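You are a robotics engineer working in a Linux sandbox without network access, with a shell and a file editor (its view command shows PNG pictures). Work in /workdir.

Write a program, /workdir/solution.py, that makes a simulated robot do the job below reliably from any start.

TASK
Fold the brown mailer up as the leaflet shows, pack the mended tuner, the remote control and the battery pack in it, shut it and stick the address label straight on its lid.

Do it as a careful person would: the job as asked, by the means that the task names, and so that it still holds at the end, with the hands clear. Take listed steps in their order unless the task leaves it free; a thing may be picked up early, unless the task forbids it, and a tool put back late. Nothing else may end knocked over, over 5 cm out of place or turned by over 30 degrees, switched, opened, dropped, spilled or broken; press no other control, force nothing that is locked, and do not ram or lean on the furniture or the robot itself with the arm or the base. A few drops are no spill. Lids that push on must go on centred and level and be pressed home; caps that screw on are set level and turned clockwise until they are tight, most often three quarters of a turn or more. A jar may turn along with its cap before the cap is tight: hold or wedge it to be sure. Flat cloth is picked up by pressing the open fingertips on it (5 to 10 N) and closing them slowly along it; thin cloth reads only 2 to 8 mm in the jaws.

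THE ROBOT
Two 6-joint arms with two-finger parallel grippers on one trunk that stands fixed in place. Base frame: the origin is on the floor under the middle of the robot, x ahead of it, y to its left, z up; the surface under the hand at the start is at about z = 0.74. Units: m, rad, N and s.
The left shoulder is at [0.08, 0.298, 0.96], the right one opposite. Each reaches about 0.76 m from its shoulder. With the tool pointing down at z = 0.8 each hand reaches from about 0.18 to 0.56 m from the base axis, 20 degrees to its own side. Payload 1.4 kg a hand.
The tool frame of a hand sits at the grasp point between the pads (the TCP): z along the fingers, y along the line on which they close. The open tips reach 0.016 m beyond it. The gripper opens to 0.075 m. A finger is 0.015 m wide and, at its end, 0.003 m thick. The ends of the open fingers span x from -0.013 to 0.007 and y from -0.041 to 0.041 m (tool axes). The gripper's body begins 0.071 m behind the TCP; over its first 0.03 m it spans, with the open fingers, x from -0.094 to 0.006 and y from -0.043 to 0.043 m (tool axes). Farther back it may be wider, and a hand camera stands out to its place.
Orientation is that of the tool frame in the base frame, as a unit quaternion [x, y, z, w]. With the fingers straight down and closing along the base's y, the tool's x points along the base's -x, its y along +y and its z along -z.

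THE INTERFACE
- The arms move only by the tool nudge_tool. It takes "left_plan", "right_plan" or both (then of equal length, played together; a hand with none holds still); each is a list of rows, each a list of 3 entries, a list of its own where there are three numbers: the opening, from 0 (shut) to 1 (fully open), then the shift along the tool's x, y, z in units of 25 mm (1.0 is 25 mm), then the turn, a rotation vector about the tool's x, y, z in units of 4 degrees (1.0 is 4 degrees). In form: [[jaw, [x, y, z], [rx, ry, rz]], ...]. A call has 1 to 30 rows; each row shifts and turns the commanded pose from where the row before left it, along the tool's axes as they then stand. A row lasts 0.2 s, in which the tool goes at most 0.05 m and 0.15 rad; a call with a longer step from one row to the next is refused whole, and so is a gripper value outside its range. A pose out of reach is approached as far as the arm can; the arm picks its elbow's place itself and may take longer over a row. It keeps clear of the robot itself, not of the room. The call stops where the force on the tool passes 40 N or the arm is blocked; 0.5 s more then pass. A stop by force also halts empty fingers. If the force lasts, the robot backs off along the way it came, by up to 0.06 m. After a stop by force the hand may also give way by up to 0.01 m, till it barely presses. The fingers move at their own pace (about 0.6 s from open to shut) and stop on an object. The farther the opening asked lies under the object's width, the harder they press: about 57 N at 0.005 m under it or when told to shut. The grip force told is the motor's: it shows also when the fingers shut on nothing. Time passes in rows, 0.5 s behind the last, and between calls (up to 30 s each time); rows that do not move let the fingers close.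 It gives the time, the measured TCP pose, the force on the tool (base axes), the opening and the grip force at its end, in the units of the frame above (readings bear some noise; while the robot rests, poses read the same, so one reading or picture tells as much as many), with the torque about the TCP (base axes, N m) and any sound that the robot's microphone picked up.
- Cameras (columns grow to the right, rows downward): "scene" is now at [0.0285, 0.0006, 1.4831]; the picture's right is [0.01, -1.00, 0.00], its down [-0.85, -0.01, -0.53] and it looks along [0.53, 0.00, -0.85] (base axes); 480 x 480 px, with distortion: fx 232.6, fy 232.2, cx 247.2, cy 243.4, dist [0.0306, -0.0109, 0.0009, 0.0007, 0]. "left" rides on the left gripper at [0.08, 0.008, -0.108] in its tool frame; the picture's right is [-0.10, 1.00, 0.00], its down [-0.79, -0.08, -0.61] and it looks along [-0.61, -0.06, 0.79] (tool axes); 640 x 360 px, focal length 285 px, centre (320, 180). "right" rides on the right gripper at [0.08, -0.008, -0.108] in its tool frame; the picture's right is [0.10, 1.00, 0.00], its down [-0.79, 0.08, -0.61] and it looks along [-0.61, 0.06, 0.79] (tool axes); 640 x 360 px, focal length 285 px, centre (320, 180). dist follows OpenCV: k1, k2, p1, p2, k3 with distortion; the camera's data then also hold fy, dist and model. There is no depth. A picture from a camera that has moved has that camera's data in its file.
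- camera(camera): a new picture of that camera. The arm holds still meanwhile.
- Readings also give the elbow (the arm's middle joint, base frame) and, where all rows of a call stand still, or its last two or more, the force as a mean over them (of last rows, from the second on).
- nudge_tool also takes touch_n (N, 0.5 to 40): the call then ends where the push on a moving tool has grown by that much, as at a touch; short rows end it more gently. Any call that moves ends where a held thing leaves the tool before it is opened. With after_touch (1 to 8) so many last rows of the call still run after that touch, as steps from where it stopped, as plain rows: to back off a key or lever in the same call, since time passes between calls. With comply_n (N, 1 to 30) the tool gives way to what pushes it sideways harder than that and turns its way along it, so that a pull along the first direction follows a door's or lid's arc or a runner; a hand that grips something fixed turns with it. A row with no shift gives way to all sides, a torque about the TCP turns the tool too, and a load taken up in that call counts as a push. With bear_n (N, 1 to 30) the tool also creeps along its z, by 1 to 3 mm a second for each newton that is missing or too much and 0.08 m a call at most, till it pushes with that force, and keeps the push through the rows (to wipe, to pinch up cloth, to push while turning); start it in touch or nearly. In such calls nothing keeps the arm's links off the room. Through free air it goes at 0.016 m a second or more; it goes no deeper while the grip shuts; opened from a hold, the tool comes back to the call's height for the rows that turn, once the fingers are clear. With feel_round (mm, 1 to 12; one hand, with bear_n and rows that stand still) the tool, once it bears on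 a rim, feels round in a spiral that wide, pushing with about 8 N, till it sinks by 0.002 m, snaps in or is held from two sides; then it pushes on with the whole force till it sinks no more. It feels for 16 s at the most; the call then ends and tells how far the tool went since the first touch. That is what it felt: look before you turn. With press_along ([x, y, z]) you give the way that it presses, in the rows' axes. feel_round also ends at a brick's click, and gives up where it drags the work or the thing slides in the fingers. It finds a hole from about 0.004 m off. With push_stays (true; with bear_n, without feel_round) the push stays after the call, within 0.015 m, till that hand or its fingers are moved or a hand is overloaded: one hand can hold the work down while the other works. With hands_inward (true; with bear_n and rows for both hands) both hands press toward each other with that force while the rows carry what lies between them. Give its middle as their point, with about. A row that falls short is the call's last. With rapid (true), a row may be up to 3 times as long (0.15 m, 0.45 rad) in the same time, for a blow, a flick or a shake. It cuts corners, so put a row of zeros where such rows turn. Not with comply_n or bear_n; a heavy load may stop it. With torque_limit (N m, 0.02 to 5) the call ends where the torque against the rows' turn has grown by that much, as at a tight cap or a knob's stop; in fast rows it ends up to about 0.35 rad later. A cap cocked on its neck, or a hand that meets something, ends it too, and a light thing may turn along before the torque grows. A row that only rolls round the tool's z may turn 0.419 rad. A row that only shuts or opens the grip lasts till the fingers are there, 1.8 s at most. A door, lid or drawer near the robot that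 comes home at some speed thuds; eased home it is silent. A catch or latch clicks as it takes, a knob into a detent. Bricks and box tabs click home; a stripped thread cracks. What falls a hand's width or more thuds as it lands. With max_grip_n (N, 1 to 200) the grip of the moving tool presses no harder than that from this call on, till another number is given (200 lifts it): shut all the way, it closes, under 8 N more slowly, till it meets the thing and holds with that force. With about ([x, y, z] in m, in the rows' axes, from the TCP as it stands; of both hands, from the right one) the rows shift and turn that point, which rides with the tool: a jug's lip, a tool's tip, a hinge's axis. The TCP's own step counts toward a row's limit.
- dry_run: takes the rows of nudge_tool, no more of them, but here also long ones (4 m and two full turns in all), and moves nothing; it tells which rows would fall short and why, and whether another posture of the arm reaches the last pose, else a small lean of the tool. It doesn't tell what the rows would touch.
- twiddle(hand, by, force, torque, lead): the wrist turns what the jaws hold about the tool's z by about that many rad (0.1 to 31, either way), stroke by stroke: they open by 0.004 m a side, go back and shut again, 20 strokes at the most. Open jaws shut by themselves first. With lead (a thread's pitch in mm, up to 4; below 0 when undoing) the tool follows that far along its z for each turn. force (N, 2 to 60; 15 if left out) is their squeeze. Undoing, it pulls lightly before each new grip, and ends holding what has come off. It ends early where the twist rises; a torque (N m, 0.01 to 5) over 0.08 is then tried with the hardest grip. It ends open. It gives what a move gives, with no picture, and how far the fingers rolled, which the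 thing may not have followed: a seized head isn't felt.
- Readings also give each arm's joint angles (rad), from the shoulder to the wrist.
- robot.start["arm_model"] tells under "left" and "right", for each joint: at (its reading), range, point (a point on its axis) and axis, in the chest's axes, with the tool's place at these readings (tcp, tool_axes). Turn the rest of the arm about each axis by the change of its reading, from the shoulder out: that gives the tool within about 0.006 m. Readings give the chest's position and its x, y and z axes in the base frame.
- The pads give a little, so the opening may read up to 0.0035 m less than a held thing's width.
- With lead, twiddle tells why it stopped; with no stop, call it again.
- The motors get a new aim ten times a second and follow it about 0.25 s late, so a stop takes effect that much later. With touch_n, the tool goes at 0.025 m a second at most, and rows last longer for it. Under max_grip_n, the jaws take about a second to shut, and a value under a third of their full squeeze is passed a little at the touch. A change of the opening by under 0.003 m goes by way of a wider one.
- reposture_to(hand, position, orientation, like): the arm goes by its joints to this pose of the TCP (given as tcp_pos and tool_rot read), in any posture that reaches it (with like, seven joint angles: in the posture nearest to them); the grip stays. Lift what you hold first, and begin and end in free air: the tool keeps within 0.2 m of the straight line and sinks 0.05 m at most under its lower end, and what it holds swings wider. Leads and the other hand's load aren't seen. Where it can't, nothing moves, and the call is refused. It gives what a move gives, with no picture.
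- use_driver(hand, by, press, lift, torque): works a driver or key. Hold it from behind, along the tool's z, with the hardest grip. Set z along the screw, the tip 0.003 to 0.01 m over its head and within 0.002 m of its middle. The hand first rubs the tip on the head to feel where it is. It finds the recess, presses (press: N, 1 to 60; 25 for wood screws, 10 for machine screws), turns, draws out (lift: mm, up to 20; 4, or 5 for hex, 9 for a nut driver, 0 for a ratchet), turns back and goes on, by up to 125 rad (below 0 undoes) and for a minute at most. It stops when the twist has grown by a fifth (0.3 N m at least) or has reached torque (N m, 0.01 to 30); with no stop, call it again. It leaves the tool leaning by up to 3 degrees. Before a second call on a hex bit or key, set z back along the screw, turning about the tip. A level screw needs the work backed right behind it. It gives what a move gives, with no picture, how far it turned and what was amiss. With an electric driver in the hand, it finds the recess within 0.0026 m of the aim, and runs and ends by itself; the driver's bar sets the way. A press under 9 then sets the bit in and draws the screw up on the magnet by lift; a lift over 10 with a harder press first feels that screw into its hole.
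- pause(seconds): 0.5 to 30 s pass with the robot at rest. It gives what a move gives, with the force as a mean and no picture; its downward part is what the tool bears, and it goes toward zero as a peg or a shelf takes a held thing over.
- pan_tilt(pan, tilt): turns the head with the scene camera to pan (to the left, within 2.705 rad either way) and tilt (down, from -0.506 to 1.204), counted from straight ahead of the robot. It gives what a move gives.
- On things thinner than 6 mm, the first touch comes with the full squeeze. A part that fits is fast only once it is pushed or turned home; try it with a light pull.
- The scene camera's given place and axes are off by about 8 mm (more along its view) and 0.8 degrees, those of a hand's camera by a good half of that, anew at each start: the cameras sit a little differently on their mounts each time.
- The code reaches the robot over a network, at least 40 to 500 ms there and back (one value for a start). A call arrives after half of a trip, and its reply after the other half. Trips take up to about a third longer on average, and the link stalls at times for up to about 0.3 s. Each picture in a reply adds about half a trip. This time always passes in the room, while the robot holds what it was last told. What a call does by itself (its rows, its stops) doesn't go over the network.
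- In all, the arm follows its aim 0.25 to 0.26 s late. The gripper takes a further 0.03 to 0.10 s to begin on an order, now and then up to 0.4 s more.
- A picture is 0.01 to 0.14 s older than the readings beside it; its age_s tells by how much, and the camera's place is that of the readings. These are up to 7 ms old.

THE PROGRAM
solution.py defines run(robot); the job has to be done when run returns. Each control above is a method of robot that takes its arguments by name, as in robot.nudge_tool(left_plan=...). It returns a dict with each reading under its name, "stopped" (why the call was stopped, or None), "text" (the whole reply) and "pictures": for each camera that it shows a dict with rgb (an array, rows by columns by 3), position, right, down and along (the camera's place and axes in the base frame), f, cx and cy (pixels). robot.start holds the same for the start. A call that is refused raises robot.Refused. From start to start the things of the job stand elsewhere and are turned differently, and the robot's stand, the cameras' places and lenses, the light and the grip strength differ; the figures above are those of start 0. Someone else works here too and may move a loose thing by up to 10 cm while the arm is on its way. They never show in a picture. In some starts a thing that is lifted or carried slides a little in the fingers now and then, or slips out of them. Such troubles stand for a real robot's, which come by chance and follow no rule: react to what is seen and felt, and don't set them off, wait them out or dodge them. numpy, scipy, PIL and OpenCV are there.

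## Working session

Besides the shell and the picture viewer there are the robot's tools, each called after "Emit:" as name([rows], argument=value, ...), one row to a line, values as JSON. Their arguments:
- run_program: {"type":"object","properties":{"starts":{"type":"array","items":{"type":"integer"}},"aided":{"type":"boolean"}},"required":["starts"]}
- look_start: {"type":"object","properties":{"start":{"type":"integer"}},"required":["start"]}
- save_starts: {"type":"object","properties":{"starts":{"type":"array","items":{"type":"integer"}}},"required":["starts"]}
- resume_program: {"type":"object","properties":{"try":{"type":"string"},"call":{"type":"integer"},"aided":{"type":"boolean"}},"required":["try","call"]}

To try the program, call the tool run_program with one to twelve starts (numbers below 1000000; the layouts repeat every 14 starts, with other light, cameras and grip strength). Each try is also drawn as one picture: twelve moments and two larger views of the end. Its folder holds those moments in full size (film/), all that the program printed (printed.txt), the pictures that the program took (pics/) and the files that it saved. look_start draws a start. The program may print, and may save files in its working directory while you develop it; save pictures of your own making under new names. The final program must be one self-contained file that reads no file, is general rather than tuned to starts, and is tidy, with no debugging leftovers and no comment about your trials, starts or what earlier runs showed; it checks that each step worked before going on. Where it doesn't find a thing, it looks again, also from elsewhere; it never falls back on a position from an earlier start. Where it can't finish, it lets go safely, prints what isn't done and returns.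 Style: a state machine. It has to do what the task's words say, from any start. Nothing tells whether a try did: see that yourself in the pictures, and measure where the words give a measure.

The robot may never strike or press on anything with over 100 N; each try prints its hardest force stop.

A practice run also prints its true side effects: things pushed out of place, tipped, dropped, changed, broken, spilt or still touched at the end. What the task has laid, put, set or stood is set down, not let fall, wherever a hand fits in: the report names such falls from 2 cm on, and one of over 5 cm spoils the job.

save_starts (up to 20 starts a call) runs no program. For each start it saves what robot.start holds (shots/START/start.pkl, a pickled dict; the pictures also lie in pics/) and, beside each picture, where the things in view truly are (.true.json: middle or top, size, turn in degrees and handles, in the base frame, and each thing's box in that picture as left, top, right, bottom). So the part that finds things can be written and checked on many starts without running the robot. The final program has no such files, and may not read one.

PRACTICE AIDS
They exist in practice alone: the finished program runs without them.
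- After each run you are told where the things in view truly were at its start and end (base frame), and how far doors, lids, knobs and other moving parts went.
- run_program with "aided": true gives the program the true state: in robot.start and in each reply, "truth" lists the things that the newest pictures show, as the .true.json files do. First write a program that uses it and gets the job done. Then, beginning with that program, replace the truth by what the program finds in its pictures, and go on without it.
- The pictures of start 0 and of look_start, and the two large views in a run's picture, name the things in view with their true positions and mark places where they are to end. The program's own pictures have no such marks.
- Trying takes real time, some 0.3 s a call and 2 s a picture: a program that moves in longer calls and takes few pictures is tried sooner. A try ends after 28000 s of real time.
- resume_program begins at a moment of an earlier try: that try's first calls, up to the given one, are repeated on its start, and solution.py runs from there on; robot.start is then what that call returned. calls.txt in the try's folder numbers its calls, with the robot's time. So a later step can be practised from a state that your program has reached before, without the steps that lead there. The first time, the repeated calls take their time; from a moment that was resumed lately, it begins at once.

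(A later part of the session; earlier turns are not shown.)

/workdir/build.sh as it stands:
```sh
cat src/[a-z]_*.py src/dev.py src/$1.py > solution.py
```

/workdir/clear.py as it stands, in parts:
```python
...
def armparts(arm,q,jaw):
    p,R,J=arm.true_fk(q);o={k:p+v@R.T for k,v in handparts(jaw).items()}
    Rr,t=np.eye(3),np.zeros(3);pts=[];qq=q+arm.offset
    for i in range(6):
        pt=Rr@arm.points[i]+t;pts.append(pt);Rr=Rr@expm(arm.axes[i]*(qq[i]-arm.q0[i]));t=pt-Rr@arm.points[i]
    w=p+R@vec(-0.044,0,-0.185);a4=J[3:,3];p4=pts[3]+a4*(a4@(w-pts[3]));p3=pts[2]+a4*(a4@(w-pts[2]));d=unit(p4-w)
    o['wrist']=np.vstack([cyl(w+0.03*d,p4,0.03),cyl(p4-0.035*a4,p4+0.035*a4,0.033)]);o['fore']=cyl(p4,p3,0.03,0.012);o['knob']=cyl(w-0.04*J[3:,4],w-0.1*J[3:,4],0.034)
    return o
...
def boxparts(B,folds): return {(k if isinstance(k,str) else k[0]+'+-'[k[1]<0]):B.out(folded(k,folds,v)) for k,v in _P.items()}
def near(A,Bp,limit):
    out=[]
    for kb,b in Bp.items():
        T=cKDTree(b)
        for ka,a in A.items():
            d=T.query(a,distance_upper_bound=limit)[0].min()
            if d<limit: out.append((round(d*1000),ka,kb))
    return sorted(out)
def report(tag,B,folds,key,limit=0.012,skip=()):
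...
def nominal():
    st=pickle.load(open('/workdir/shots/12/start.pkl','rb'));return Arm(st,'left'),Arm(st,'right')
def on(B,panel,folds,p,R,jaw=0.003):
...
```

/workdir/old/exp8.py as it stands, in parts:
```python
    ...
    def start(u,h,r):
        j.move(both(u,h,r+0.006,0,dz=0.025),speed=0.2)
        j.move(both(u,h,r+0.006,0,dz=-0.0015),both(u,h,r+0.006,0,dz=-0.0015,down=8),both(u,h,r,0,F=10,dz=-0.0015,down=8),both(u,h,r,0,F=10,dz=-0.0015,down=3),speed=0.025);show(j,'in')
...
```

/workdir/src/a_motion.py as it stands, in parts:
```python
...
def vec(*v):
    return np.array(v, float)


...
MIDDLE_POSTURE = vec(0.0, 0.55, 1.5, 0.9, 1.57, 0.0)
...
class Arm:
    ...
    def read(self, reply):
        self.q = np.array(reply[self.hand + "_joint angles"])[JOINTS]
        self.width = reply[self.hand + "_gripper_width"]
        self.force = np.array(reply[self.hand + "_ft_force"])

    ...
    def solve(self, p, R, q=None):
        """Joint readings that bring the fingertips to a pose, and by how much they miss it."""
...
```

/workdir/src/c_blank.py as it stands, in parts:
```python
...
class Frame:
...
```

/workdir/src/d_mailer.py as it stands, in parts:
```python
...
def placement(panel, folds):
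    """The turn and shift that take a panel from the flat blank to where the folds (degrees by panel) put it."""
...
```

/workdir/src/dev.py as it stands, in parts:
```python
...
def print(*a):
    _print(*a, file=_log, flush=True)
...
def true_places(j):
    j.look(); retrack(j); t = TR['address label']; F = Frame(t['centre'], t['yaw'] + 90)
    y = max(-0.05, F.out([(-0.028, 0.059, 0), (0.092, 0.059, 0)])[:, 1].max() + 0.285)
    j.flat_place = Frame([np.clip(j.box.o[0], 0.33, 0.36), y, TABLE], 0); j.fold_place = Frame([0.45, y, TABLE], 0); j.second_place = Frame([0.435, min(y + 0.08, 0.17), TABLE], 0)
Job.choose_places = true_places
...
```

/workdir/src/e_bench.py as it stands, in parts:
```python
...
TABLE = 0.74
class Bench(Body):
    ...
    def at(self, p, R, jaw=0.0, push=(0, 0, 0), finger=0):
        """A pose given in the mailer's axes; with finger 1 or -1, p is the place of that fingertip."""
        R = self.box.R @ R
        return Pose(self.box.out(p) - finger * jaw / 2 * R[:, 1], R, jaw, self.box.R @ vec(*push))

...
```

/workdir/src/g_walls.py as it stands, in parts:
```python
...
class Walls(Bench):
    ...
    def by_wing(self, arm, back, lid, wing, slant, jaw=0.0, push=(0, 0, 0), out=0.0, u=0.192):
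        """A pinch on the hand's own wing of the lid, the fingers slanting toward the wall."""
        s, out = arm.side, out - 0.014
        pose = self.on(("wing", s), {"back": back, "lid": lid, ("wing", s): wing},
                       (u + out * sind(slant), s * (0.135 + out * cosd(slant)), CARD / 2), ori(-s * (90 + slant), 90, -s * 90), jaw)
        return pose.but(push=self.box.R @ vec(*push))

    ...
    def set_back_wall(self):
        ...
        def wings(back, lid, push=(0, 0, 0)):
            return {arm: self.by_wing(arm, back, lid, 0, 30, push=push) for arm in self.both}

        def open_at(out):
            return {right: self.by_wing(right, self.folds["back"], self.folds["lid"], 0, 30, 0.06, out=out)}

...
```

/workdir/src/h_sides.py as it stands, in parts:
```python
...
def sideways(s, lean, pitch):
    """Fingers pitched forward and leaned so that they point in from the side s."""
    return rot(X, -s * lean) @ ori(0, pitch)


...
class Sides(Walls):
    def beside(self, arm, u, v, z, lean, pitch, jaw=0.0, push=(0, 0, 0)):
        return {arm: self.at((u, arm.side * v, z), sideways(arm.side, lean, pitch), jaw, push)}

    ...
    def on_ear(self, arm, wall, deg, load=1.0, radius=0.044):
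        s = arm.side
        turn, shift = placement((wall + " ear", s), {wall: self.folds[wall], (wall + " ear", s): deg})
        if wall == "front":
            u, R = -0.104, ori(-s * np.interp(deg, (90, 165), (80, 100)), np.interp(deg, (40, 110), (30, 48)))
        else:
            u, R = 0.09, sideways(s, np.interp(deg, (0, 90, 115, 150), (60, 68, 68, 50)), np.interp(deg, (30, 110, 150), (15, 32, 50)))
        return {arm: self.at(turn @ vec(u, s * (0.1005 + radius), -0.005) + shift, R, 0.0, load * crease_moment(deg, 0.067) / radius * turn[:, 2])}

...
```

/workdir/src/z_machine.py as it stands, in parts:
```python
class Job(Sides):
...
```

```bash
cd /workdir; bash build.sh exp60; (python3 mock.py 9 > /tmp/m9.txt 2>&1 &) ; python3 mock.py 12 > /tmp/m12.txt 2>&1; sleep 2; cat /tmp/m9.txt; echo; cat /tmp/m12.txt
```

```text
time 335 calls 129
#44 raise_back_wall+18 <- miss left 4 [ -14   29  104   59   32 -112]; miss left 4 [ -14   29  104   59   32 -112]
#45 raise_back_wall+20 <- miss left 3 [ -13   38   91   73   33 -112]
#54 set_back_wall+17 <- miss left 12 [-10  59  51  82  32 -98]
#58 set_back_wall+20 <- miss left 9 [ -17   26  146  -26   20 -112]
#59 set_back_wall+21 <- miss left 7 [ -11   55   60   82   32 -111]
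#79 pry+15 <- hands 8 f+ f+ 5/5
#80 pry+17 <- hands 10 f+ f+ 1/6
#127 square_back_wall+7 <- miss left 4 [-10  65  52  47  28   9]
#149 fold_ears+11 <- room -4 knob table l 10/19
#150 fold_ears+12 <- room 6 knob remote l 7/10

time 334 calls 129
#58 set_back_wall+20 <- room -3 cam feeder r 16/21
#59 set_back_wall+21 <- room 0 cam feeder r 1/13
#78 pry+14 <- arms:10
#79 pry+15 <- arms:12; hands 8 f+ f+ 5/5
#80 pry+17 <- arms:12; hands 10 f+ f+ 1/6
#103 fold_ears+8 <- room 6 cam feeder r 19/22
#109 fold_ears+12 <- room 7 motor feeder r 7/10
#149 fold_ears+11 <- room -11 knob table l 10/19
#150 fold_ears+12 <- room -7 knob table l 7/10
#161 raise_side+12 <- room -2 knob remote l 10/10
#165 raise_side+16 <- room 2 knob remote l 1/7
#166 raise_side+17 <- room -3 knob remote l 4/4
#167 roll_side+15 <- room -2 knob remote l 1/6
#171 roll_side+17 <- room 7 knob remote l 1/19
```

```bash
cd /workdir; cat > /tmp/t1.py <<'EOF'
import sys; sys.path.insert(0,'/workdir')
from clear import *
class R: start=pickle.load(open('/workdir/shots/12/start.pkl','rb'))
for y in (-0.05,0.04,0.13):
  j=Job(R); j.box=Frame([0.45,y,0.74],0); j.folds={'front':89,'back':89,'lid':1}
  print('y',y)
  for wall in ('back',):
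    j.left.q_goal=j.left.solve(*[getattr(j.beside(j.left,0,0.18,0.07,50,15)[j.left],k) for k in 'pR'],MIDDLE_POSTURE)[0]
    for deg in (-30,0,30,60,90,115,135,150,165,175):
        j.folds[wall+' ear',1]=max(0,deg)
        report(f'{wall} {deg}',j.box,j.folds,j.on_ear(j.left,wall,deg),0.006,skip=('back ear+',))
EOF
python3 /tmp/t1.py
```

```text
y -0.05
back -30 | l q[ 6 60 86 -2 37 33]
back 0 | l q[ 5 57 93 -5 36 32]
back 30 | l q[  5  55 101 -14  34  35] plate/table:22
back 60 | l q[  8  53 115 -39  38  48] plate/table:17 knob/table:8
back 90 | l q[ 12  55 123 -60  45  59] knob/inner+:5 plate/table:12 knob/table:-7
back 115 | l q[ 16  56 126 -70  55  64] knob/inner+:1 plate/table:10 cam/table:25 knob/table:-11
back 135 | l q[ 23  50 129 -66  73  59] plate/table:19 cam/table:20 knob/table:11
back 150 | l q[ 28  48 129 -63  86  55] plate/table:23 cam/table:11 knob/table:21
back 165 | l q[ 28  49 126 -61  86  55] cam/front ear+:3 knob/front ear+:5 f-/wing+:6 plate/table:23 cam/table:11 knob/table:21
back 175 | l q[ 28  50 124 -59  86  55] f-/wing+:0 cam/front ear+:1 knob/front ear+:2 cam/front:6 plate/table:23 cam/table:11 knob/table:21
y 0.04
back -30 | l q[-5 62 80 16 31 16]
back 0 | l q[-6 58 87 15 31 14]
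back 30 | l q[-6 56 95  9 28 15] plate/table:22
back 60 | l q[ -5  52 112 -21  29  30] plate/table:17 knob/table:20
back 90 | l q[ -3  52 124 -49  33  46] plate/table:12 knob/table:-3
back 115 | l q[  2  54 129 -66  41  55] knob/inner+:1 plate/table:10 cam/table:25 knob/table:-9
back 135 | l q[  8  48 135 -67  59  52] plate/table:19 cam/table:20 knob/table:12
back 150 | l q[ 14  46 137 -68  73  49] plate/table:23 cam/table:11 knob/table:21
back 165 | l q[ 15  47 134 -66  74  50] cam/front ear+:3 knob/front ear+:5 f-/wing+:6 plate/table:23 cam/table:11 knob/table:21
back 175 | l q[ 15  47 132 -64  74  50] f-/wing+:0 cam/front ear+:1 knob/front ear+:2 cam/front:6 plate/table:23 cam/table:11 knob/table:21
y 0.13
back -30 | l q[-15  69  63  43  29  -4]
back 0 | l q[-17  66  70  43  29  -8]
back 30 | l q[-18  63  78  41  26 -10] plate/table:22
back 60 | l q[-18  55  99  13  23   4] plate/table:17
back 90 | l q[-16  52 116 -21  23  25] plate/table:12 knob/table:14
back 115 | l q[-13  52 126 -48  29  41] plate/table:10 cam/table:25 knob/table:-4
back 135 | l q[ -7  47 135 -59  46  42] plate/table:19 cam/table:20 knob/table:14
back 150 | l q[ -2  45 139 -65  59  41] plate/table:23 cam/table:11 knob/table:22
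back 165 | l q[ -1  45 136 -64  60  42] cam/front ear+:3 knob/front ear+:4 f-/wing+:6 plate/table:23 cam/table:11 knob/table:22
back 175 | l q[ -1  46 135 -62  60  42] f-/wing+:0 cam/front ear+:1 knob/front ear+:1 cam/front:6 plate/table:23 cam/table:11 knob/table:22
```

```bash
cd /workdir; cat > /tmp/t1.py <<'EOF'
import sys; sys.path.insert(0,'/workdir')
from clear import *
class R: start=pickle.load(open('/workdir/shots/12/start.pkl','rb'))
j=Job(R)
def score(arm,deg,lean,pitch):
    worst=(99,'')
    s=arm.side
    for y in (-0.05,0.13):
        j.box=Frame([0.45,y,0.74],0); j.folds={'front':89,'back':89 if s>0 else 80,'lid':1,('back ear',s):max(deg,0)}
        turn,shift=placement(('back ear',s),{**j.folds,('back ear',s):deg})
        pose=j.at(turn@vec(0.09,s*(0.1005+0.044),-0.005)+shift,sideways(s,lean,pitch))
        q,m=arm.solve(pose.p,pose.R,vec(0,1,1.8,-0.3,1.57-s*0.8,s*0.6))
        if m>0.002: return (-9,'miss')
        A=armparts(arm,q,0)
        for d,a,b in near(A,boxparts(j.box,j.folds),0.02):
            if a in('f+','f-') and b[:4]=='back': continue
            worst=min(worst,(d,a+'/'+b))
        for k,v in A.items():
            if k not in('f+','f-'): worst=min(worst,(round((v[:,2].min()-TABLE)*1000),k+'/t'))
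    return worst
for deg in (0,60,90,115,150,172):
    print('deg',deg)
    for lean in (25,35,45,55,65):
        print(lean,' '.join(f"{p}:{'%d %s'%score(j.left,deg,lean,p):18s}" for p in (15,25,35,45,55)))
EOF
python3 /tmp/t1.py
```

```text
deg 0
25 15:0 plate/wing+      25:1 plate/wing+      35:1 plate/wing+      45:2 cam/front ear+   55:1 cam/front ear+  
35 15:6 plate/wing+      25:6 plate/wing+      35:7 plate/wing+      45:2 cam/front ear+   55:1 cam/front ear+  
45 15:47 plate/t         25:43 plate/t         35:14 cam/front ear+  45:1 cam/front ear+   55:1 cam/front ear+  
55 15:33 plate/t         25:30 plate/t         35:15 cam/front ear+  45:2 cam/front ear+   55:1 cam/front ear+  
65 15:17 plate/inner+    25:6 knob/t           35:-2 knob/t          45:-10 knob/t         55:-18 knob/t        
deg 60
25 15:1 f-/wing+         25:1 f-/wing+         35:1 f-/wing+         45:13 f-/wing+        55:5 cam/t           
35 15:1 plate/wing+      25:2 plate/wing+      35:3 plate/wing+      45:26 cam/t           55:4 cam/t           
45 15:9 plate/wing+      25:11 plate/wing+     35:39 plate/t         45:22 cam/t           55:3 cam/t           
55 15:34 plate/t         25:30 plate/t         35:26 plate/t         45:16 knob/t          55:3 cam/t           
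65 15:16 knob/t          25:6 knob/t           35:-2 knob/t          45:-9 knob/t          55:-9 miss           
deg 90
25 15:0 f-/wing+         25:0 f-/wing+         35:3 f+/wing+         45:19 plate/front ear+ 55:2 plate/front ear+
35 15:1 f-/wing+         25:0 f-/wing+         35:4 f-/wing+         45:16 plate/front ear+ 55:0 plate/front ear+
45 15:2 plate/wing+      25:2 plate/wing+      35:11 plate/wing+     45:13 plate/front ear+ 55:1 plate/front ear+
55 15:10 plate/wing+     25:13 plate/wing+     35:26 plate/t         45:12 plate/front ear+ 55:1 plate/front ear+
65 15:14 knob/t          25:5 knob/t           35:-2 knob/t          45:-9 knob/t          55:-9 miss           
deg 115
25 15:0 f-/wing+         25:0 f+/wing+         35:2 f+/wing+         45:14 plate/front ear+ 55:2 plate/front ear+
35 15:0 f-/wing+         25:1 f-/wing+         35:2 f-/wing+         45:12 plate/front ear+ 55:2 plate/front ear+
45 15:1 f-/wing+         25:1 f-/wing+         35:3 f-/wing+         45:12 plate/front ear+ 55:1 plate/front ear+
55 15:1 plate/wing+      25:2 plate/wing+      35:10 plate/wing+     45:12 plate/front ear+ 55:1 plate/front ear+
65 15:12 knob/t          25:4 knob/inner+      35:-2 knob/t          45:-9 knob/t          55:-9 miss           
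deg 150
25 15:0 f-/lid           25:0 f+/wing+         35:0 f+/wing+         45:6 f+/wing+         55:5 cam/t           
35 15:0 f-/lid           25:0 f-/wing+         35:0 f+/wing+         45:6 f+/wing+         55:4 cam/t           
45 15:0 plate/wing+      25:0 f-/wing+         35:1 f-/wing+         45:6 f-/wing+         55:3 cam/t           
55 15:1 f-/wing+         25:0 f-/wing+         35:1 plate/wing+      45:6 cam/front ear+   55:2 cam/t           
65 15:1 plate/wing+      25:1 plate/wing+      35:-3 knob/t          45:-9 knob/t          55:-9 miss           
deg 172
25 15:0 f+/lid           25:0 f+/lid           35:0 f+/wing+         45:0 f+/wing+         55:5 cam/t           
35 15:0 f-/lid           25:1 f+/lid           35:0 f-/lid           45:0 f+/wing+         55:3 cam/t           
45 15:0 f-/wing+         25:0 f-/lid           35:1 f-/lid           45:0 f-/wing+         55:2 cam/t           
55 15:1 cam/front ear+   25:1 cam/front ear+   35:0 plate/wing+      45:0 f-/wing+         55:1 cam/front ear+  
65 15:0 cam/front ear+   25:1 cam/front ear+   35:-3 knob/t          45:-9 knob/t          55:-9 miss           
```

```bash
cd /workdir; python3 - <<'EOF'
import re
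p='src/h_sides.py';s=open(p).read()
s=s.replace("sideways(s, np.interp(deg, (0, 90, 115, 150), (60, 68, 68, 50)), np.interp(deg, (30, 110, 150), (15, 32, 50)))","sideways(s, np.interp(deg, (60, 90, 150), (55, 48, 42)), np.interp(deg, (20, 60, 90, 150), (15, 25, 42, 50)))")
open(p,'w').write(s)
p='src/dev.py';s=open(p).read()
s=s.replace("y, TABLE], 0); j.fold_place = Frame([0.45, y, TABLE], 0)","y, TABLE], 75 * max(y, 0)); j.fold_place = Frame([0.45, y, TABLE], 75 * max(y, 0))")
open(p,'w').write(s)
EOF
bash build.sh exp60; (python3 mock.py 9 > /tmp/m9.txt 2>&1 &) ; python3 mock.py 5 > /tmp/m12.txt 2>&1; sleep 2; cat /tmp/m9.txt; echo; cat /tmp/m12.txt
```

```text
time 334 calls 129
#16 bend_wing+5 <- miss right 5 [ 40  78  24  41  82 -11]
#20 hold_down+1 <- miss right 4 [ 40  82  24  38  82 -11]
#21 hold_down+2 <- miss right 3 [ 40  83  24  37  82 -11]
#22 hold_down+3 <- miss right 3 [ 40  83  24  37  82 -11]
#32 let_up+1 <- miss right 4 [ 40  80  24  39  82 -11]
#54 set_back_wall+17 <- miss right 10 [ 19  74  24  63  30 -61]
#58 set_back_wall+20 <- miss right 6 [ 26  38 134 -57  44 -76]
#79 pry+15 <- hands 8 f+ f+ 5/5
#80 pry+17 <- hands 10 f+ f+ 1/6

time 335 calls 129
#58 set_back_wall+20 <- room -12 cam feeder r 16/21
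#59 set_back_wall+21 <- room -7 cam feeder r 1/13
#78 pry+14 <- arms:11
#79 pry+15 <- hands 8 f+ f+ 5/5
#80 pry+17 <- hands 10 f+ f+ 1/6
#103 fold_ears+8 <- room 7 cam feeder r 4/22
#167 roll_side+15 <- room 5 knob remote l 4/6
```

```bash
cd /workdir; python3 - <<'EOF'
import re
p='src/g_walls.py';s=open(p).read()
s=s.replace("self.by_wing(arm, back, lid, 0, 30, push=push)","self.by_wing(arm, back, lid, 0, 36 - 6 * arm.side, push=push)").replace('self.folds["lid"], 0, 30, 0.06, out=out)','self.folds["lid"], 0, 42, 0.06, out=out)')
open(p,'w').write(s)
p='src/dev.py';s=open(p).read()
s=s.replace("y, TABLE], 75 * max(y, 0)); j.fold_place = Frame([0.45, y, TABLE], 75 * max(y, 0))","y, TABLE], 0); j.fold_place = Frame([0.45 - 0.1 * max(y, 0), y, TABLE], 30 * max(y, 0))")
open(p,'w').write(s)
EOF
bash build.sh exp60; (python3 mock.py 9 > /tmp/m9.txt 2>&1 &) ; python3 mock.py 5 > /tmp/m12.txt 2>&1; sleep 2; cat /tmp/m9.txt; echo; cat /tmp/m12.txt
```

```text
time 334 calls 129
#44 raise_back_wall+18 <- miss left 4 [ -14   29  104   59   32 -112]; miss left 4 [ -14   29  104   59   32 -112]
#45 raise_back_wall+20 <- miss left 3 [ -13   38   91   73   33 -112]
#54 set_back_wall+17 <- miss left 5 [ -11   56   58   82   32 -100]; miss right 3 [ 22  71  24  72  42 -61]
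#79 pry+15 <- hands 8 f+ f+ 5/5
#80 pry+17 <- hands 10 f+ f+ 1/6

time 335 calls 129
#58 set_back_wall+20 <- room 3 cam feeder r 16/21
#59 set_back_wall+21 <- room 5 cam feeder r 1/13
#78 pry+14 <- arms:11
#79 pry+15 <- hands 8 f+ f+ 5/5
#80 pry+17 <- hands 10 f+ f+ 1/6
#103 fold_ears+8 <- room 7 cam feeder r 4/22
#167 roll_side+15 <- room 5 knob remote l 4/6
```

Emit:
run_program(starts=[0,1,5,6,9,13], aided=true)

```text
start 0: the program ran to its end; ended at 99 s after 73 calls; force stops 0; side effects: parcel lid is still touched; picture: runs/078_start0/film.png
truly, at the start (base frame, m): brown mailer middle [0.385, 0.107, 0.741], turned -63.0 degrees; mended tuner middle [0.776, 0.331, 0.749], turned -32.0 degrees; brown mailer inside top [0.389, 0.109, 0.743], turned -63.0 degrees; remote control middle [0.377, 0.381, 0.748], turned -113.0 degrees; battery pack middle [0.595, 0.393, 0.748], turned 91.0 degrees; address label middle [0.394, -0.341, 0.815], turned -92.0 degrees; brown mailer left wall top middle [0.304, 0.268, 0.741], turned to 0.0 degrees (shut 90.0, open 0.0); brown mailer left inner wall middle [0.286, 0.303, 0.741], turned to 0.0 degrees (shut 90.0, open 0.0); brown mailer left outer wall middle [0.322, 0.232, 0.741], turned to 0.0 degrees (shut 90.0, open 0.0); brown mailer front wall middle [0.296, 0.062, 0.741], turned to 0.0 degrees (shut 90.0, open 0.0); brown mailer left front ear middle [0.239, 0.177, 0.741], turned to -0.0 degrees (shut 90.0, open 0.0); brown mailer right front ear middle [0.355, -0.052, 0.741], turned to -0.0 degrees (shut 90.0, open 0.0); brown mailer left back ear middle [0.416, 0.267, 0.741], turned to 0.0 degrees (shut 90.0, open 0.0); brown mailer right outer wall middle [0.449, -0.018, 0.741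], turned to -0.0 degrees (shut 90.0, open 0.0); brown mailer right wall top middle [0.467, -0.053, 0.741], turned to 0.0 degrees (shut 90.0, open 0.0); brown mailer back wall middle [0.475, 0.153, 0.741], turned to -0.0 degrees (shut 90.0, open 0.0)
truly, at the end (base frame, m): brown mailer middle [0.364, 0.012, 0.742], turned -91.0 degrees; mended tuner middle [0.776, 0.331, 0.749], turned -32.0 degrees; brown mailer inside top [0.368, 0.012, 0.743], turned -91.0 degrees; remote control middle [0.377, 0.381, 0.748], turned -113.0 degrees; battery pack middle [0.595, 0.393, 0.748], turned 91.0 degrees; brown mailer lid middle [0.563, 0.01, 0.741], turned to 0.0 degrees (shut 90.0, open 0.0); brown mailer left lid wing middle [0.565, 0.129, 0.742], turned to 0.0 degrees (shut 90.0, open 0.0); brown mailer back wall middle [0.464, 0.011, 0.742], turned to -0.1 degrees (shut 90.0, open 0.0); brown mailer right lid wing middle [0.562, -0.11, 0.742], turned to 0.1 degrees (shut 90.0, open 0.0); brown mailer left back ear middle [0.464, 0.139, 0.742], turned to 0.1 degrees (shut 90.0, open 0.0); brown mailer tuck flap middle [0.658, 0.009, 0.742], turned to 0.0 degrees (shut 90.0, open 0.0); brown mailer right back ear middle [0.461, -0.118, 0.742], turned to 0.1 degrees (shut 90.0, open 0.0); brown mailer left outer wall middle [0.365, 0.152, 0.742], turned to -0.0 degrees (shut 90.0, open 0.0); brown mailer left wall top middle [0.365, 0.192, 0.742], turned to 0.2 degrees (shut 90.0, open 0.0); brown mailer left inner wall middle [0.366, 0.231, 0.742], turned to 0.1 degrees (shut 90.0, open 0.0); brown mailer right outer wall middle [0.362, -0.128, 0.742], turned to 0.0 degrees (shut 90.0, open 0.0)
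truly, parts that move: brown mailer left wall top turns from 90 (shut) to 0 (open) degrees: 0 at the start, 0 to 0.2 on the way, 0.2 at the end; brown mailer left inner wall turns from 90 (shut) to 0 (open) degrees: 0 at the start, 0 to 0.1 on the way, 0.1 at the end; brown mailer left outer wall turns from 90 (shut) to 0 (open) degrees: 0 at the start, 0 to 0 on the way, -0 at the end; brown mailer front wall turns from 90 (shut) to 0 (open) degrees: 0 at the start, 0 to 0 on the way, 0 at the end; brown mailer left front ear turns from 90 (shut) to 0 (open) degrees: -0 at the start, -0 to -0 on the way, 0 at the end; brown mailer right front ear turns from 90 (shut) to 0 (open) degrees: -0 at the start, -0 to 0.1 on the way, 0 at the end; brown mailer left back ear turns from 90 (shut) to 0 (open) degrees: 0 at the start, 0 to 0.1 on the way, 0.1 at the end; brown mailer right outer wall turns from 90 (shut) to 0 (open) degrees: -0 at the start, -0 to -0 on the way, 0 at the end

start 1: the program ran to its end; ended at 87 s after 62 calls; force stops 0; side effects: parcel lid is still touched; picture: runs/078_start1/film.png
truly, at the start (base frame, m): brown mailer middle [0.36, 0.023, 0.741], turned -110.0 degrees; mended tuner middle [0.29, 0.265, 0.749], turned -13.0 degrees; brown mailer inside top [0.364, 0.022, 0.743], turned -110.0 degrees; remote control middle [0.442, 0.327, 0.748], turned -100.0 degrees; battery pack middle [0.659, 0.235, 0.748], turned 19.0 degrees; address label middle [0.321, -0.304, 0.815], turned -121.0 degrees; brown mailer left front ear middle [0.313, 0.178, 0.741], turned to -0.0 degrees (shut 90.0, open 0.0); brown mailer right outer wall middle [0.312, -0.108, 0.741], turned to 0.0 degrees (shut 90.0, open 0.0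); brown mailer right front ear middle [0.222, -0.063, 0.741], turned to -0.0 degrees (shut 90.0, open 0.0); brown mailer right wall top middle [0.298, -0.145, 0.741], turned to 0.0 degrees (shut 90.0, open 0.0); brown mailer left wall top middle [0.423, 0.192, 0.741], turned to 0.0 degrees (shut 90.0, open 0.0); brown mailer left outer wall middle [0.409, 0.154, 0.741], turned to -0.0 degrees (shut 90.0, open 0.0); brown mailer left inner wall middle [0.437, 0.228, 0.741], turned to 0.0 degrees (shut 90.0, open 0.0); brown mailer right inner wall middle [0.284, -0.182, 0.741], turned to 0.0 degrees (shut 90.0, open 0.0); brown mailer front wall middle [0.267, 0.058, 0.741], turned to 0.0 degrees (shut 90.0, open 0.0); brown mailer right back ear middle [0.408, -0.132, 0.741], turned to 0.0 degrees (shut 90.0, open 0.0)
truly, at the end (base frame, m): brown mailer middle [0.364, 0.048, 0.742], turned -93.0 degrees; mended tuner middle [0.273, 0.265, 0.749], turned -6.0 degrees; brown mailer inside top [0.368, 0.048, 0.743], turned -93.0 degrees; remote control middle [0.442, 0.327, 0.748], turned -100.0 degrees; battery pack middle [0.659, 0.235, 0.748], turned 19.0 degrees; address label middle [0.321, -0.304, 0.815], turned -121.0 degrees; brown mailer lid middle [0.563, 0.038, 0.741], turned to 0.0 degrees (shut 90.0, open 0.0); brown mailer left lid wing middle [0.57, 0.157, 0.742], turned to 0.0 degrees (shut 90.0, open 0.0); brown mailer right lid wing middle [0.557, -0.082, 0.742], turned to 0.0 degrees (shut 90.0, open 0.0); brown mailer back wall middle [0.464, 0.043, 0.742], turned to -0.0 degrees (shut 90.0, open 0.0); brown mailer left back ear middle [0.47, 0.172, 0.742], turned to 0.0 degrees (shut 90.0, open 0.0); brown mailer tuck flap middle [0.658, 0.032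, 0.742], turned to 0.0 degrees (shut 90.0, open 0.0); brown mailer right back ear middle [0.456, -0.086, 0.742], turned to 0.1 degrees (shut 90.0, open 0.0); brown mailer left outer wall middle [0.372, 0.188, 0.742], turned to -0.0 degrees (shut 90.0, open 0.0); brown mailer left wall top middle [0.374, 0.228, 0.742], turned to 0.1 degrees (shut 90.0, open 0.0); brown mailer right outer wall middle [0.356, -0.091, 0.742], turned to 0.0 degrees (shut 90.0, open 0.0)
truly, parts that move: brown mailer left front ear turns from 90 (shut) to 0 (open) degrees: -0 at the start, -0 to -0 on the way, 0 at the end; brown mailer right outer wall turns from 90 (shut) to 0 (open) degrees: 0 at the start, 0 to 0 on the way, 0 at the end; brown mailer right front ear turns from 90 (shut) to 0 (open) degrees: -0 at the start, -0 to -0 on the way, 0 at the end; brown mailer right wall top turns from 90 (shut) to 0 (open) degrees: 0 at the start, 0 to 0.1 on the way, 0.1 at the end; brown mailer left wall top turns from 90 (shut) to 0 (open) degrees: 0 at the start, 0 to 0.1 on the way, 0.1 at the end; brown mailer left outer wall turns from 90 (shut) to 0 (open) degrees: -0 at the start, -0 to -0 on the way, -0 at the end; brown mailer left inner wall turns from 90 (shut) to 0 (open) degrees: 0 at the start, 0 to 0 on the way, 0 at the end; brown mailer right inner wall turns from 90 (shut) to 0 (open) degrees: 0 at the start, 0 to 0 on the way, -0 at the end

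start 5: the program ran to its end; ended at 87 s after 62 calls; force stops 0; side effects: parcel lid is still touched; picture: runs/078_start5/film.png
truly, at the start (base frame, m): brown mailer middle [0.38, 0.066, 0.742], turned -75.0 degrees; mended tuner middle [0.548, 0.339, 0.749], turned -13.0 degrees; brown mailer inside top [0.384, 0.067, 0.743], turned -75.0 degrees; remote control middle [0.345, 0.345, 0.748], turned -88.0 degrees; battery pack middle [0.688, 0.307, 0.748], turned -116.0 degrees; address label middle [0.344, -0.385, 0.815], turned -93.0 degrees; brown mailer left inner wall middle [0.323, 0.277, 0.742], turned to -0.0 degrees (shut 90.0, open 0.0); brown mailer left wall top middle [0.334, 0.239, 0.742], turned to -0.0 degrees (shut 90.0, open 0.0); brown mailer left outer wall middle [0.344, 0.201, 0.742], turned to 0.1 degrees (shut 90.0, open 0.0); brown mailer left back ear middle [0.443, 0.216, 0.742], turned to 0.0 degrees (shut 90.0, open 0.0); brown mailer right front ear middle [0.318, -0.085, 0.742], turned to 0.0 degrees (shut 90.0, open 0.0); brown mailer front wall middle [0.283, 0.039, 0.741], turned to 0.0 degrees (shut 90.0, open 0.0); brown mailer left front ear middle [0.251, 0.164, 0.741], turned to -0.0 degrees (shut 90.0, open 0.0); brown mailer right outer wall middle [0.417, -0.07, 0.742], turned to 0.0 degrees (shut 90.0, open 0.0); brown mailer left lid wing middle [0.542, 0.233, 0.741], turned to 0.0 degrees (shut 90.0, open 0.0); brown mailer right wall top middle [0.427, -0.108, 0.742], turned to -0.0 degrees (shut 90.0, open 0.0)
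truly, at the end (base frame, m): brown mailer middle [0.369, -0.036, 0.742], turned -90.0 degrees; mended tuner middle [0.548, 0.339, 0.749], turned -13.0 degrees; brown mailer inside top [0.373, -0.036, 0.743], turned -90.0 degrees; remote control middle [0.345, 0.345, 0.748], turned -88.0 degrees; battery pack middle [0.688, 0.307, 0.748], turned -116.0 degrees; brown mailer lid middle [0.569, -0.036, 0.741], turned to 0.0 degrees (shut 90.0, open 0.0); brown mailer left lid wing middle [0.569, 0.084, 0.742], turned to 0.0 degrees (shut 90.0, open 0.0); brown mailer back wall middle [0.47, -0.036, 0.742], turned to -0.0 degrees (shut 90.0, open 0.0); brown mailer right lid wing middle [0.569, -0.155, 0.742], turned to 0.1 degrees (shut 90.0, open 0.0); brown mailer tuck flap middle [0.664, -0.036, 0.742], turned to 0.0 degrees (shut 90.0, open 0.0); brown mailer left back ear middle [0.468, 0.093, 0.742], turned to 0.1 degrees (shut 90.0, open 0.0); brown mailer right back ear middle [0.468, -0.165, 0.742], turned to 0.1 degrees (shut 90.0, open 0.0); brown mailer right outer wall middle [0.369, -0.176, 0.742], turned to 0.0 degrees (shut 90.0, open 0.0); brown mailer left outer wall middle [0.369, 0.104, 0.742], turned to -0.0 degrees (shut 90.0, open 0.0); brown mailer left wall top middle [0.369, 0.144, 0.742], turned to 0.2 degrees (shut 90.0, open 0.0); brown mailer left inner wall middle [0.369, 0.183, 0.742], turned to 0.1 degrees (shut 90.0, open 0.0)
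truly, parts that move: brown mailer left inner wall turns from 90 (shut) to 0 (open) degrees: -0 at the start, -0 to 0.1 on the way, 0.1 at the end; brown mailer left wall top turns from 90 (shut) to 0 (open) degrees: -0 at the start, -0 to 0.2 on the way, 0.2 at the end; brown mailer left outer wall turns from 90 (shut) to 0 (open) degrees: 0.1 at the start, -0 to 0.1 on the way, -0 at the end; brown mailer left back ear turns from 90 (shut) to 0 (open) degrees: 0 at the start, 0 to 0.1 on the way, 0.1 at the end; brown mailer right front ear turns from 90 (shut) to 0 (open) degrees: 0 at the start, 0 to 0 on the way, 0 at the end; brown mailer front wall turns from 90 (shut) to 0 (open) degrees: 0 at the start, 0 to 0 on the way, 0 at the end; brown mailer left front ear turns from 90 (shut) to 0 (open) degrees: -0 at the start, -0 to -0 on the way, 0 at the end; brown mailer right outer wall turns from 90 (shut) to 0 (open) degrees: 0 at the start, 0 to 0 on the way, 0 at the end

start 6: the program ran to its end; ended at 159 s after 102 calls; force stops 0; side effects: parcel is still touched; picture: runs/078_start6/film.png
truly, at the start (base frame, m): brown mailer middle [0.298, 0.047, 0.741], turned -74.0 degrees; mended tuner middle [0.492, 0.353, 0.749], turned -19.0 degrees; brown mailer inside top [0.302, 0.049, 0.743], turned -74.0 degrees; remote control middle [0.335, 0.376, 0.748], turned -68.0 degrees; battery pack middle [0.642, 0.268, 0.748], turned 142.0 degrees; address label middle [0.338, -0.325, 0.815], turned -104.0 degrees; brown mailer front wall middle [0.201, 0.02, 0.741], turned to 0.0 degrees (shut 90.0, open 0.0); brown mailer right front ear middle [0.238, -0.104, 0.741], turned to -0.0 degrees (shut 90.0, open 0.0); brown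 mailer right outer wall middle [0.336, -0.087, 0.741], turned to -0.0 degrees (shut 90.0, open 0.0); brown mailer back wall middle [0.395, 0.075, 0.741], turned to -0.0 degrees (shut 90.0, open 0.0); brown mailer right wall top middle [0.347, -0.125, 0.741], turned to 0.0 degrees (shut 90.0, open 0.0); brown mailer left inner wall middle [0.237, 0.258, 0.741], turned to 0.0 degrees (shut 90.0, open 0.0); brown mailer left wall top middle [0.248, 0.22, 0.741], turned to 0.0 degrees (shut 90.0, open 0.0); brown mailer left back ear middle [0.358, 0.199, 0.741], turned to 0.0 degrees (shut 90.0, open 0.0); brown mailer right back ear middle [0.429, -0.049, 0.741], turned to 0.0 degrees (shut 90.0, open 0.0); brown mailer left front ear middle [0.167, 0.144, 0.741], turned to -0.0 degrees (shut 90.0, open 0.0)
truly, at the end (base frame, m): brown mailer middle [0.332, 0.022, 0.741], turned -92.0 degrees; mended tuner middle [0.492, 0.353, 0.749], turned -19.0 degrees; brown mailer inside top [0.336, 0.022, 0.743], turned -92.0 degrees; remote control middle [0.335, 0.376, 0.748], turned -68.0 degrees; battery pack middle [0.642, 0.268, 0.748], turned 142.0 degrees; address label middle [0.338, -0.325, 0.815], turned -104.0 degrees; brown mailer left lid wing middle [0.536, 0.133, 0.746], turned to 8.8 degrees (shut 90.0, open 0.0); brown mailer left back ear middle [0.436, 0.147, 0.742], turned to 0.1 degrees (shut 90.0, open 0.0); brown mailer front wall middle [0.232, 0.026, 0.742], turned to 0.1 degrees (shut 90.0, open 0.0); brown mailer left outer wall middle [0.337, 0.162, 0.742], turned to 0.0 degrees (shut 90.0, open 0.0); brown mailer back wall middle [0.432, 0.018, 0.741], turned to 0.0 degrees (shut 90.0, open 0.0); brown mailer left front ear middle [0.238,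 0.155, 0.742], turned to 0.0 degrees (shut 90.0, open 0.0); brown mailer left wall top middle [0.339, 0.202, 0.742], turned to 0.1 degrees (shut 90.0, open 0.0); brown mailer lid middle [0.531, 0.014, 0.742], turned to -0.0 degrees (shut 90.0, open 0.0); brown mailer right outer wall middle [0.326, -0.118, 0.742], turned to 0.0 degrees (shut 90.0, open 0.0); brown mailer right front ear middle [0.228, -0.103, 0.742], turned to 0.0 degrees (shut 90.0, open 0.0)
truly, parts that move: brown mailer front wall turns from 90 (shut) to 0 (open) degrees: 0 at the start, 0 to 0.1 on the way, 0.1 at the end; brown mailer right front ear turns from 90 (shut) to 0 (open) degrees: -0 at the start, -0 to -0 on the way, 0 at the end; brown mailer right outer wall turns from 90 (shut) to 0 (open) degrees: -0 at the start, -0 to -0 on the way, 0 at the end; brown mailer back wall turns from 90 (shut) to 0 (open) degrees: -0 at the start, -0 to -0 on the way, 0 at the end; brown mailer right wall top turns from 90 (shut) to 0 (open) degrees: 0 at the start, 0 to 0.1 on the way, 0.1 at the end; brown mailer left inner wall turns from 90 (shut) to 0 (open) degrees: 0 at the start, -0.1 to 0 on the way, -0.1 at the end; brown mailer left wall top turns from 90 (shut) to 0 (open) degrees: 0 at the start, 0 to 0.1 on the way, 0.1 at the end; brown mailer left back ear turns from 90 (shut) to 0 (open) degrees: 0 at the start, 0 to 0.1 on the way, 0.1 at the end

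start 9: the program ran to its end; ended at 93 s after 62 calls; force stops 0; side effects: parcel lid is still touched; picture: runs/078_start9/film.png
truly, at the start (base frame, m): brown mailer middle [0.355, 0.123, 0.741], turned -97.0 degrees; mended tuner middle [0.639, 0.32, 0.749], turned -2.0 degrees; brown mailer inside top [0.359, 0.123, 0.743], turned -97.0 degrees; remote control middle [0.324, 0.42, 0.748], turned -74.0 degrees; battery pack middle [0.601, 0.416, 0.748], turned -97.0 degrees; address label middle [0.317, -0.223, 0.815], turned -112.0 degrees; brown mailer right front ear middle [0.24, 0.008, 0.741], turned to -0.0 degrees (shut 90.0, open 0.0); brown mailer right outer wall middle [0.337, -0.016, 0.741], turned to 0.0 degrees (shut 90.0, open 0.0); brown mailer left inner wall middle [0.383, 0.341, 0.741], turned to 0.0 degrees (shut 90.0, open 0.0); brown mailer right wall top middle [0.332, -0.055, 0.741], turned to 0.0 degrees (shut 90.0, open 0.0); brown mailer left wall top middle [0.378, 0.302, 0.741], turned to 0.0 degrees (shut 90.0, open 0.0); brown mailer right inner wall middle [0.327, -0.094, 0.741], turned to 0.0 degrees (shut 90.0, open 0.0); brown mailer left front ear middle [0.273, 0.264, 0.741], turned to -0.0 degrees (shut 90.0, open 0.0); brown mailer left outer wall middle [0.373, 0.262, 0.741], turned to -0.0 degrees (shut 90.0, open 0.0); brown mailer front wall middle [0.255, 0.136, 0.741], turned to 0.0 degrees (shut 90.0, open 0.0); brown mailer right back ear middle [0.437, -0.017, 0.741], turned to 0.0 degrees (shut 90.0, open 0.0)
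truly, at the end (base frame, m): brown mailer middle [0.357, 0.127, 0.742], turned -93.0 degrees; mended tuner middle [0.639, 0.32, 0.749], turned -2.0 degrees; brown mailer inside top [0.361, 0.127, 0.743], turned -93.0 degrees; remote control middle [0.324, 0.42, 0.748], turned -74.0 degrees; battery pack middle [0.601, 0.416, 0.748], turned -97.0 degrees; address label middle [0.317, -0.223, 0.815], turned -112.0 degrees; brown mailer lid middle [0.556, 0.117, 0.741], turned to 0.0 degrees (shut 90.0, open 0.0); brown mailer left lid wing middle [0.563, 0.236, 0.742], turned to 0.0 degrees (shut 90.0, open 0.0); brown mailer right lid wing middle [0.551, -0.002, 0.742], turned to 0.0 degrees (shut 90.0, open 0.0); brown mailer back wall middle [0.458, 0.122, 0.742], turned to -0.0 degrees (shut 90.0, open 0.0); brown mailer left back ear middle [0.463, 0.251, 0.742], turned to 0.0 degrees (shut 90.0, open 0.0); brown mailer tuck flap middle [0.652, 0.112, 0.742], turned to 0.0 degrees (shut 90.0, open 0.0); brown mailer right back ear middle [0.45, -0.006, 0.742], turned to 0.0 degrees (shut 90.0, open 0.0); brown mailer left outer wall middle [0.365, 0.267, 0.742], turned to -0.0 degrees (shut 90.0, open 0.0); brown mailer left wall top middle [0.367, 0.307, 0.742], turned to 0.0 degrees (shut 90.0, open 0.0); brown mailer right outer wall middle [0.35, -0.012, 0.742], turned to 0.0 degrees (shut 90.0, open 0.0)
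truly, parts that move: brown mailer right front ear turns from 90 (shut) to 0 (open) degrees: -0 at the start, -0 to -0 on the way, 0 at the end; brown mailer right outer wall turns from 90 (shut) to 0 (open) degrees: 0 at the start, 0 to 0 on the way, 0 at the end; brown mailer left inner wall turns from 90 (shut) to 0 (open) degrees: 0 at the start, 0 to 0 on the way, 0 at the end; brown mailer right wall top turns from 90 (shut) to 0 (open) degrees: 0 at the start, 0 to 0 on the way, 0 at the end; brown mailer left wall top turns from 90 (shut) to 0 (open) degrees: 0 at the start, 0 to 0 on the way, 0 at the end; brown mailer right inner wall turns from 90 (shut) to 0 (open) degrees: 0 at the start, 0 to 0 on the way, 0 at the end; brown mailer left front ear turns from 90 (shut) to 0 (open) degrees: -0 at the start, -0 to -0 on the way, 0 at the end; brown mailer left outer wall turns from 90 (shut) to 0 (open) degrees: -0 at the start, -0 to -0 on the way, -0 at the end

start 13: the program ran to its end; ended at 78 s after 51 calls; force stops 0; side effects: parcel lid is still touched; picture: runs/078_start13/film.png
truly, at the start (base frame, m): brown mailer middle [0.338, 0.011, 0.741], turned -94.0 degrees; mended tuner middle [0.51, 0.327, 0.749], turned 35.0 degrees; brown mailer inside top [0.342, 0.011, 0.743], turned -94.0 degrees; remote control middle [0.3, 0.352, 0.748], turned -86.0 degrees; battery pack middle [0.236, 0.275, 0.748], turned -97.0 degrees; address label middle [0.253, -0.364, 0.815], turned -113.0 degrees; brown mailer left inner wall middle [0.354, 0.229, 0.742], turned to 0.0 degrees (shut 90.0, open 0.0); brown mailer left wall top middle [0.351, 0.19, 0.742], turned to 0.0 degrees (shut 90.0, open 0.0); brown mailer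 left outer wall middle [0.348, 0.15, 0.741], turned to 0.0 degrees (shut 90.0, open 0.0); brown mailer left front ear middle [0.249, 0.147, 0.741], turned to 0.0 degrees (shut 90.0, open 0.0); brown mailer left back ear middle [0.447, 0.132, 0.741], turned to 0.0 degrees (shut 90.0, open 0.0); brown mailer front wall middle [0.238, 0.018, 0.741], turned to 0.0 degrees (shut 90.0, open 0.0); brown mailer right front ear middle [0.23, -0.11, 0.741], turned to 0.0 degrees (shut 90.0, open 0.0); brown mailer right outer wall middle [0.328, -0.129, 0.741], turned to 0.0 degrees (shut 90.0, open 0.0); brown mailer right wall top middle [0.325, -0.169, 0.742], turned to 0.0 degrees (shut 90.0, open 0.0); brown mailer back wall middle [0.439, 0.003, 0.741], turned to -0.0 degrees (shut 90.0, open 0.0)
truly, at the end (base frame, m): brown mailer middle [0.343, -0.002, 0.742], turned -93.0 degrees; mended tuner middle [0.51, 0.327, 0.749], turned 35.0 degrees; brown mailer inside top [0.347, -0.002, 0.743], turned -93.0 degrees; remote control middle [0.3, 0.352, 0.748], turned -86.0 degrees; battery pack middle [0.236, 0.275, 0.748], turned -97.0 degrees; address label middle [0.253, -0.364, 0.815], turned -113.0 degrees; brown mailer lid middle [0.542, -0.011, 0.741], turned to 0.0 degrees (shut 90.0, open 0.0); brown mailer left lid wing middle [0.548, 0.108, 0.742], turned to 0.0 degrees (shut 90.0, open 0.0); brown mailer right lid wing middle [0.537, -0.13, 0.742], turned to 0.1 degrees (shut 90.0, open 0.0); brown mailer back wall middle [0.443, -0.007, 0.742], turned to -0.0 degrees (shut 90.0, open 0.0); brown mailer left back ear middle [0.447, 0.122, 0.742], turned to 0.0 degrees (shut 90.0, open 0.0); brown mailer tuck flap middle [0.637, -0.015, 0.742], turned to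 0.0 degrees (shut 90.0, open 0.0); brown mailer right back ear middle [0.436, -0.135, 0.742], turned to 0.0 degrees (shut 90.0, open 0.0); brown mailer left outer wall middle [0.349, 0.138, 0.742], turned to -0.0 degrees (shut 90.0, open 0.0); brown mailer left wall top middle [0.351, 0.178, 0.742], turned to 0.1 degrees (shut 90.0, open 0.0); brown mailer right outer wall middle [0.336, -0.142, 0.742], turned to 0.0 degrees (shut 90.0, open 0.0)
truly, parts that move: brown mailer left inner wall turns from 90 (shut) to 0 (open) degrees: 0 at the start, 0 to 0 on the way, 0 at the end; brown mailer left wall top turns from 90 (shut) to 0 (open) degrees: 0 at the start, 0 to 0.1 on the way, 0.1 at the end; brown mailer left outer wall turns from 90 (shut) to 0 (open) degrees: 0 at the start, 0 to 0 on the way, -0 at the end; brown mailer left front ear turns from 90 (shut) to 0 (open) degrees: 0 at the start, 0 to 0 on the way, 0 at the end; brown mailer left back ear turns from 90 (shut) to 0 (open) degrees: 0 at the start, 0 to 0 on the way, 0 at the end; brown mailer front wall turns from 90 (shut) to 0 (open) degrees: 0 at the start, 0 to 0 on the way, 0 at the end; brown mailer right front ear turns from 90 (shut) to 0 (open) degrees: 0 at the start, 0 to 0 on the way, 0 at the end; brown mailer right outer wall turns from 90 (shut) to 0 (open) degrees: 0 at the start, 0 to 0 on the way, 0 at the end
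```

```bash
cd /workdir; for n in 0 1 5 9 13; do echo "== $n"; sed -n '/## bend_wing/,$p' runs/078_start$n/log.txt | cut -c1-220| tail -16; done; echo == 6;  sed -n '/## bend_wing/,$p' runs/078_start6/log.txt | cut -c1-200 | grep -v 'pry+1[0-3]' | tail -40
```

```text
== 0
## bend_wing call 63 t 89
#64 bend_wing+5: (363,11)y-1  | le(-1,0,-2)F(-6,2,0) re(-3,-2,-2)F(-7,-3,1)
#68 hold_down+1: (363,11)y-1  | re(-5,-3,-7)F(0,0,1)
#69 hold_down+2: (364,12)y-1  | re(0,-1,3)F(0,-1,4)
   !! stopped in row 8 (right hand): the arm was blocked (hand on something outside); the commanded pose is now the measured one
#70 hold_down+3: (364,12)y-1  | re(0,0,0)F(0,0,4)
## FAILED the arms were stopped: stopped in row 8 (right hand): the arm was blocked (hand on something outside); the commanded pose is now the measured one
== 1
## bend_wing call 52 t 78
#53 bend_wing+5: (363,48)y-3  | le(-2,-1,-1)F(-8,1,0) re(-4,1,-2)F(-6,-3,1)
#57 hold_down+1: (363,48)y-3  | re(-5,-2,-6)F(2,0,2)
#58 hold_down+2: (364,48)y-3  | re(-1,0,4)F(-2,-1,8)
   !! stopped in row 8 (right hand): the arm was blocked (hand on something outside); the commanded pose is now the measured one
#59 hold_down+3: (364,48)y-3  | re(0,0,0)F(-2,-2,5)
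## FAILED the arms were stopped: stopped in row 8 (right hand): the arm was blocked (hand on something outside); the commanded pose is now the measured one
== 5
## bend_wing call 52 t 77
#53 bend_wing+5: (369,-36)y0  | le(4,-2,5)F(-2,1,1) re(1,-2,-1)F(-5,-3,0)
#57 hold_down+1: (369,-36)y0  | re(-6,-4,-9)F(0,0,1)
#58 hold_down+2: (369,-36)y0  | re(-1,-2,2)F(-3,-2,4)
   !! stopped in row 8 (right hand): the arm was blocked (hand on something outside); the commanded pose is now the measured one
#59 hold_down+3: (369,-36)y0  | re(0,0,0)F(-1,-1,4)
## FAILED the arms were stopped: stopped in row 8 (right hand): the arm was blocked (hand on something outside); the commanded pose is now the measured one
== 9
## bend_wing call 52 t 82
#53 bend_wing+5: (357,127)y-3  | le(-2,2,-1)F(-7,-1,1) re(-1,0,-4)F(-6,-5,1)
#57 hold_down+1: (357,127)y-3  | re(-3,-2,-8)F(-1,0,2)
#58 hold_down+2: (357,127)y-3  | re(1,1,3)F(1,1,4)
   !! stopped in row 8 (right hand): the arm was blocked (hand on something outside); the commanded pose is now the measured one
#59 hold_down+3: (357,127)y-3  | re(0,0,0)F(-3,-3,6)
## FAILED the arms were stopped: stopped in row 8 (right hand): the arm was blocked (hand on something outside); the commanded pose is now the measured one
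== 13
## bend_wing call 41 t 68
#42 bend_wing+5: (341,-3)y-3  | le(-2,-1,-4)F(-4,1,0) re(0,-1,-3)F(-5,-3,2)
#46 hold_down+1: (341,-3)y-3  | re(-4,-2,-7)F(0,-1,2)
#47 hold_down+2: (342,-2)y-3  | re(1,2,5)F(-1,0,5)
   !! stopped in row 8 (right hand): the arm was blocked (hand on something outside); the commanded pose is now the measured one
#48 hold_down+3: (342,-2)y-3  | re(0,0,0)F(-2,-1,5)
## FAILED the arms were stopped: stopped in row 8 (right hand): the arm was blocked (hand on something outside); the commanded pose is now the measured one
== 6
## bend_wing call 63 t 100
#64 bend_wing+5: (331,23)y3  | le(-1,0,-2)F(-6,3,0) re(-2,-3,-4)F(-5,-3,1)
#68 hold_down+1: (331,23)y3  | re(-4,-4,-7)F(0,0,2)
#69 hold_down+2: (331,23)y3  | re(0,-2,3)F(-1,-1,4)
#70 hold_down+3: (331,23)y3  | re(-2,-6,0)F(-4,-4,23)
#77 pry+14: (331,23)y3  | le(-1,-7,0)F(2,5,-1)
#78 pry+15: (331,23)y3  | le(-6,-41,3)F(1,-1,-1)
#79 pry+17: (331,23)y3  | le(-2,3,-4)F(5,-3,-2)
#86 pry+14: (331,23)y3  | le(0,-7,1)F(3,7,-1)
#87 pry+15: (331,23)y3 lw=25 | le(-1,-3,-7)F(1,8,-1)
#88 pry+17: (331,23)y3 lw=7 | le(-1,3,-4)F(5,-2,-1)
#89 let_up+1: (332,23)y3  | re(1,0,0)F(0,0,-2)
## raise_back_wall call 89 t 142
#90 raise_back_wall+11: (332,23)y3  | le(-2,2,-4)F(0,0,2) re(-2,0,-2)F(3,3,-2)
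#94 hold_down+1: (332,23)y3  | re(-3,-3,-7)F(0,1,2)
#95 hold_down+2: (333,25)y3  | re(1,1,4)F(-2,0,8)
#96 hold_down+3: (333,25)y3  | re(1,-3,2)F(-2,-2,23)
#97 raise_back_wall+14: (333,25)y3  | le(-2,0,-2)F(-4,0,2)
#98 raise_back_wall+15: (332,23)y-1 lw=4 | le(1,13,-5)F(-6,5,4)
#99 raise_back_wall+16: (332,22)y-2 lw=10 | le(-2,8,-7)F(-3,2,2)w5.3
## FAILED the wing is not between the fingers
```

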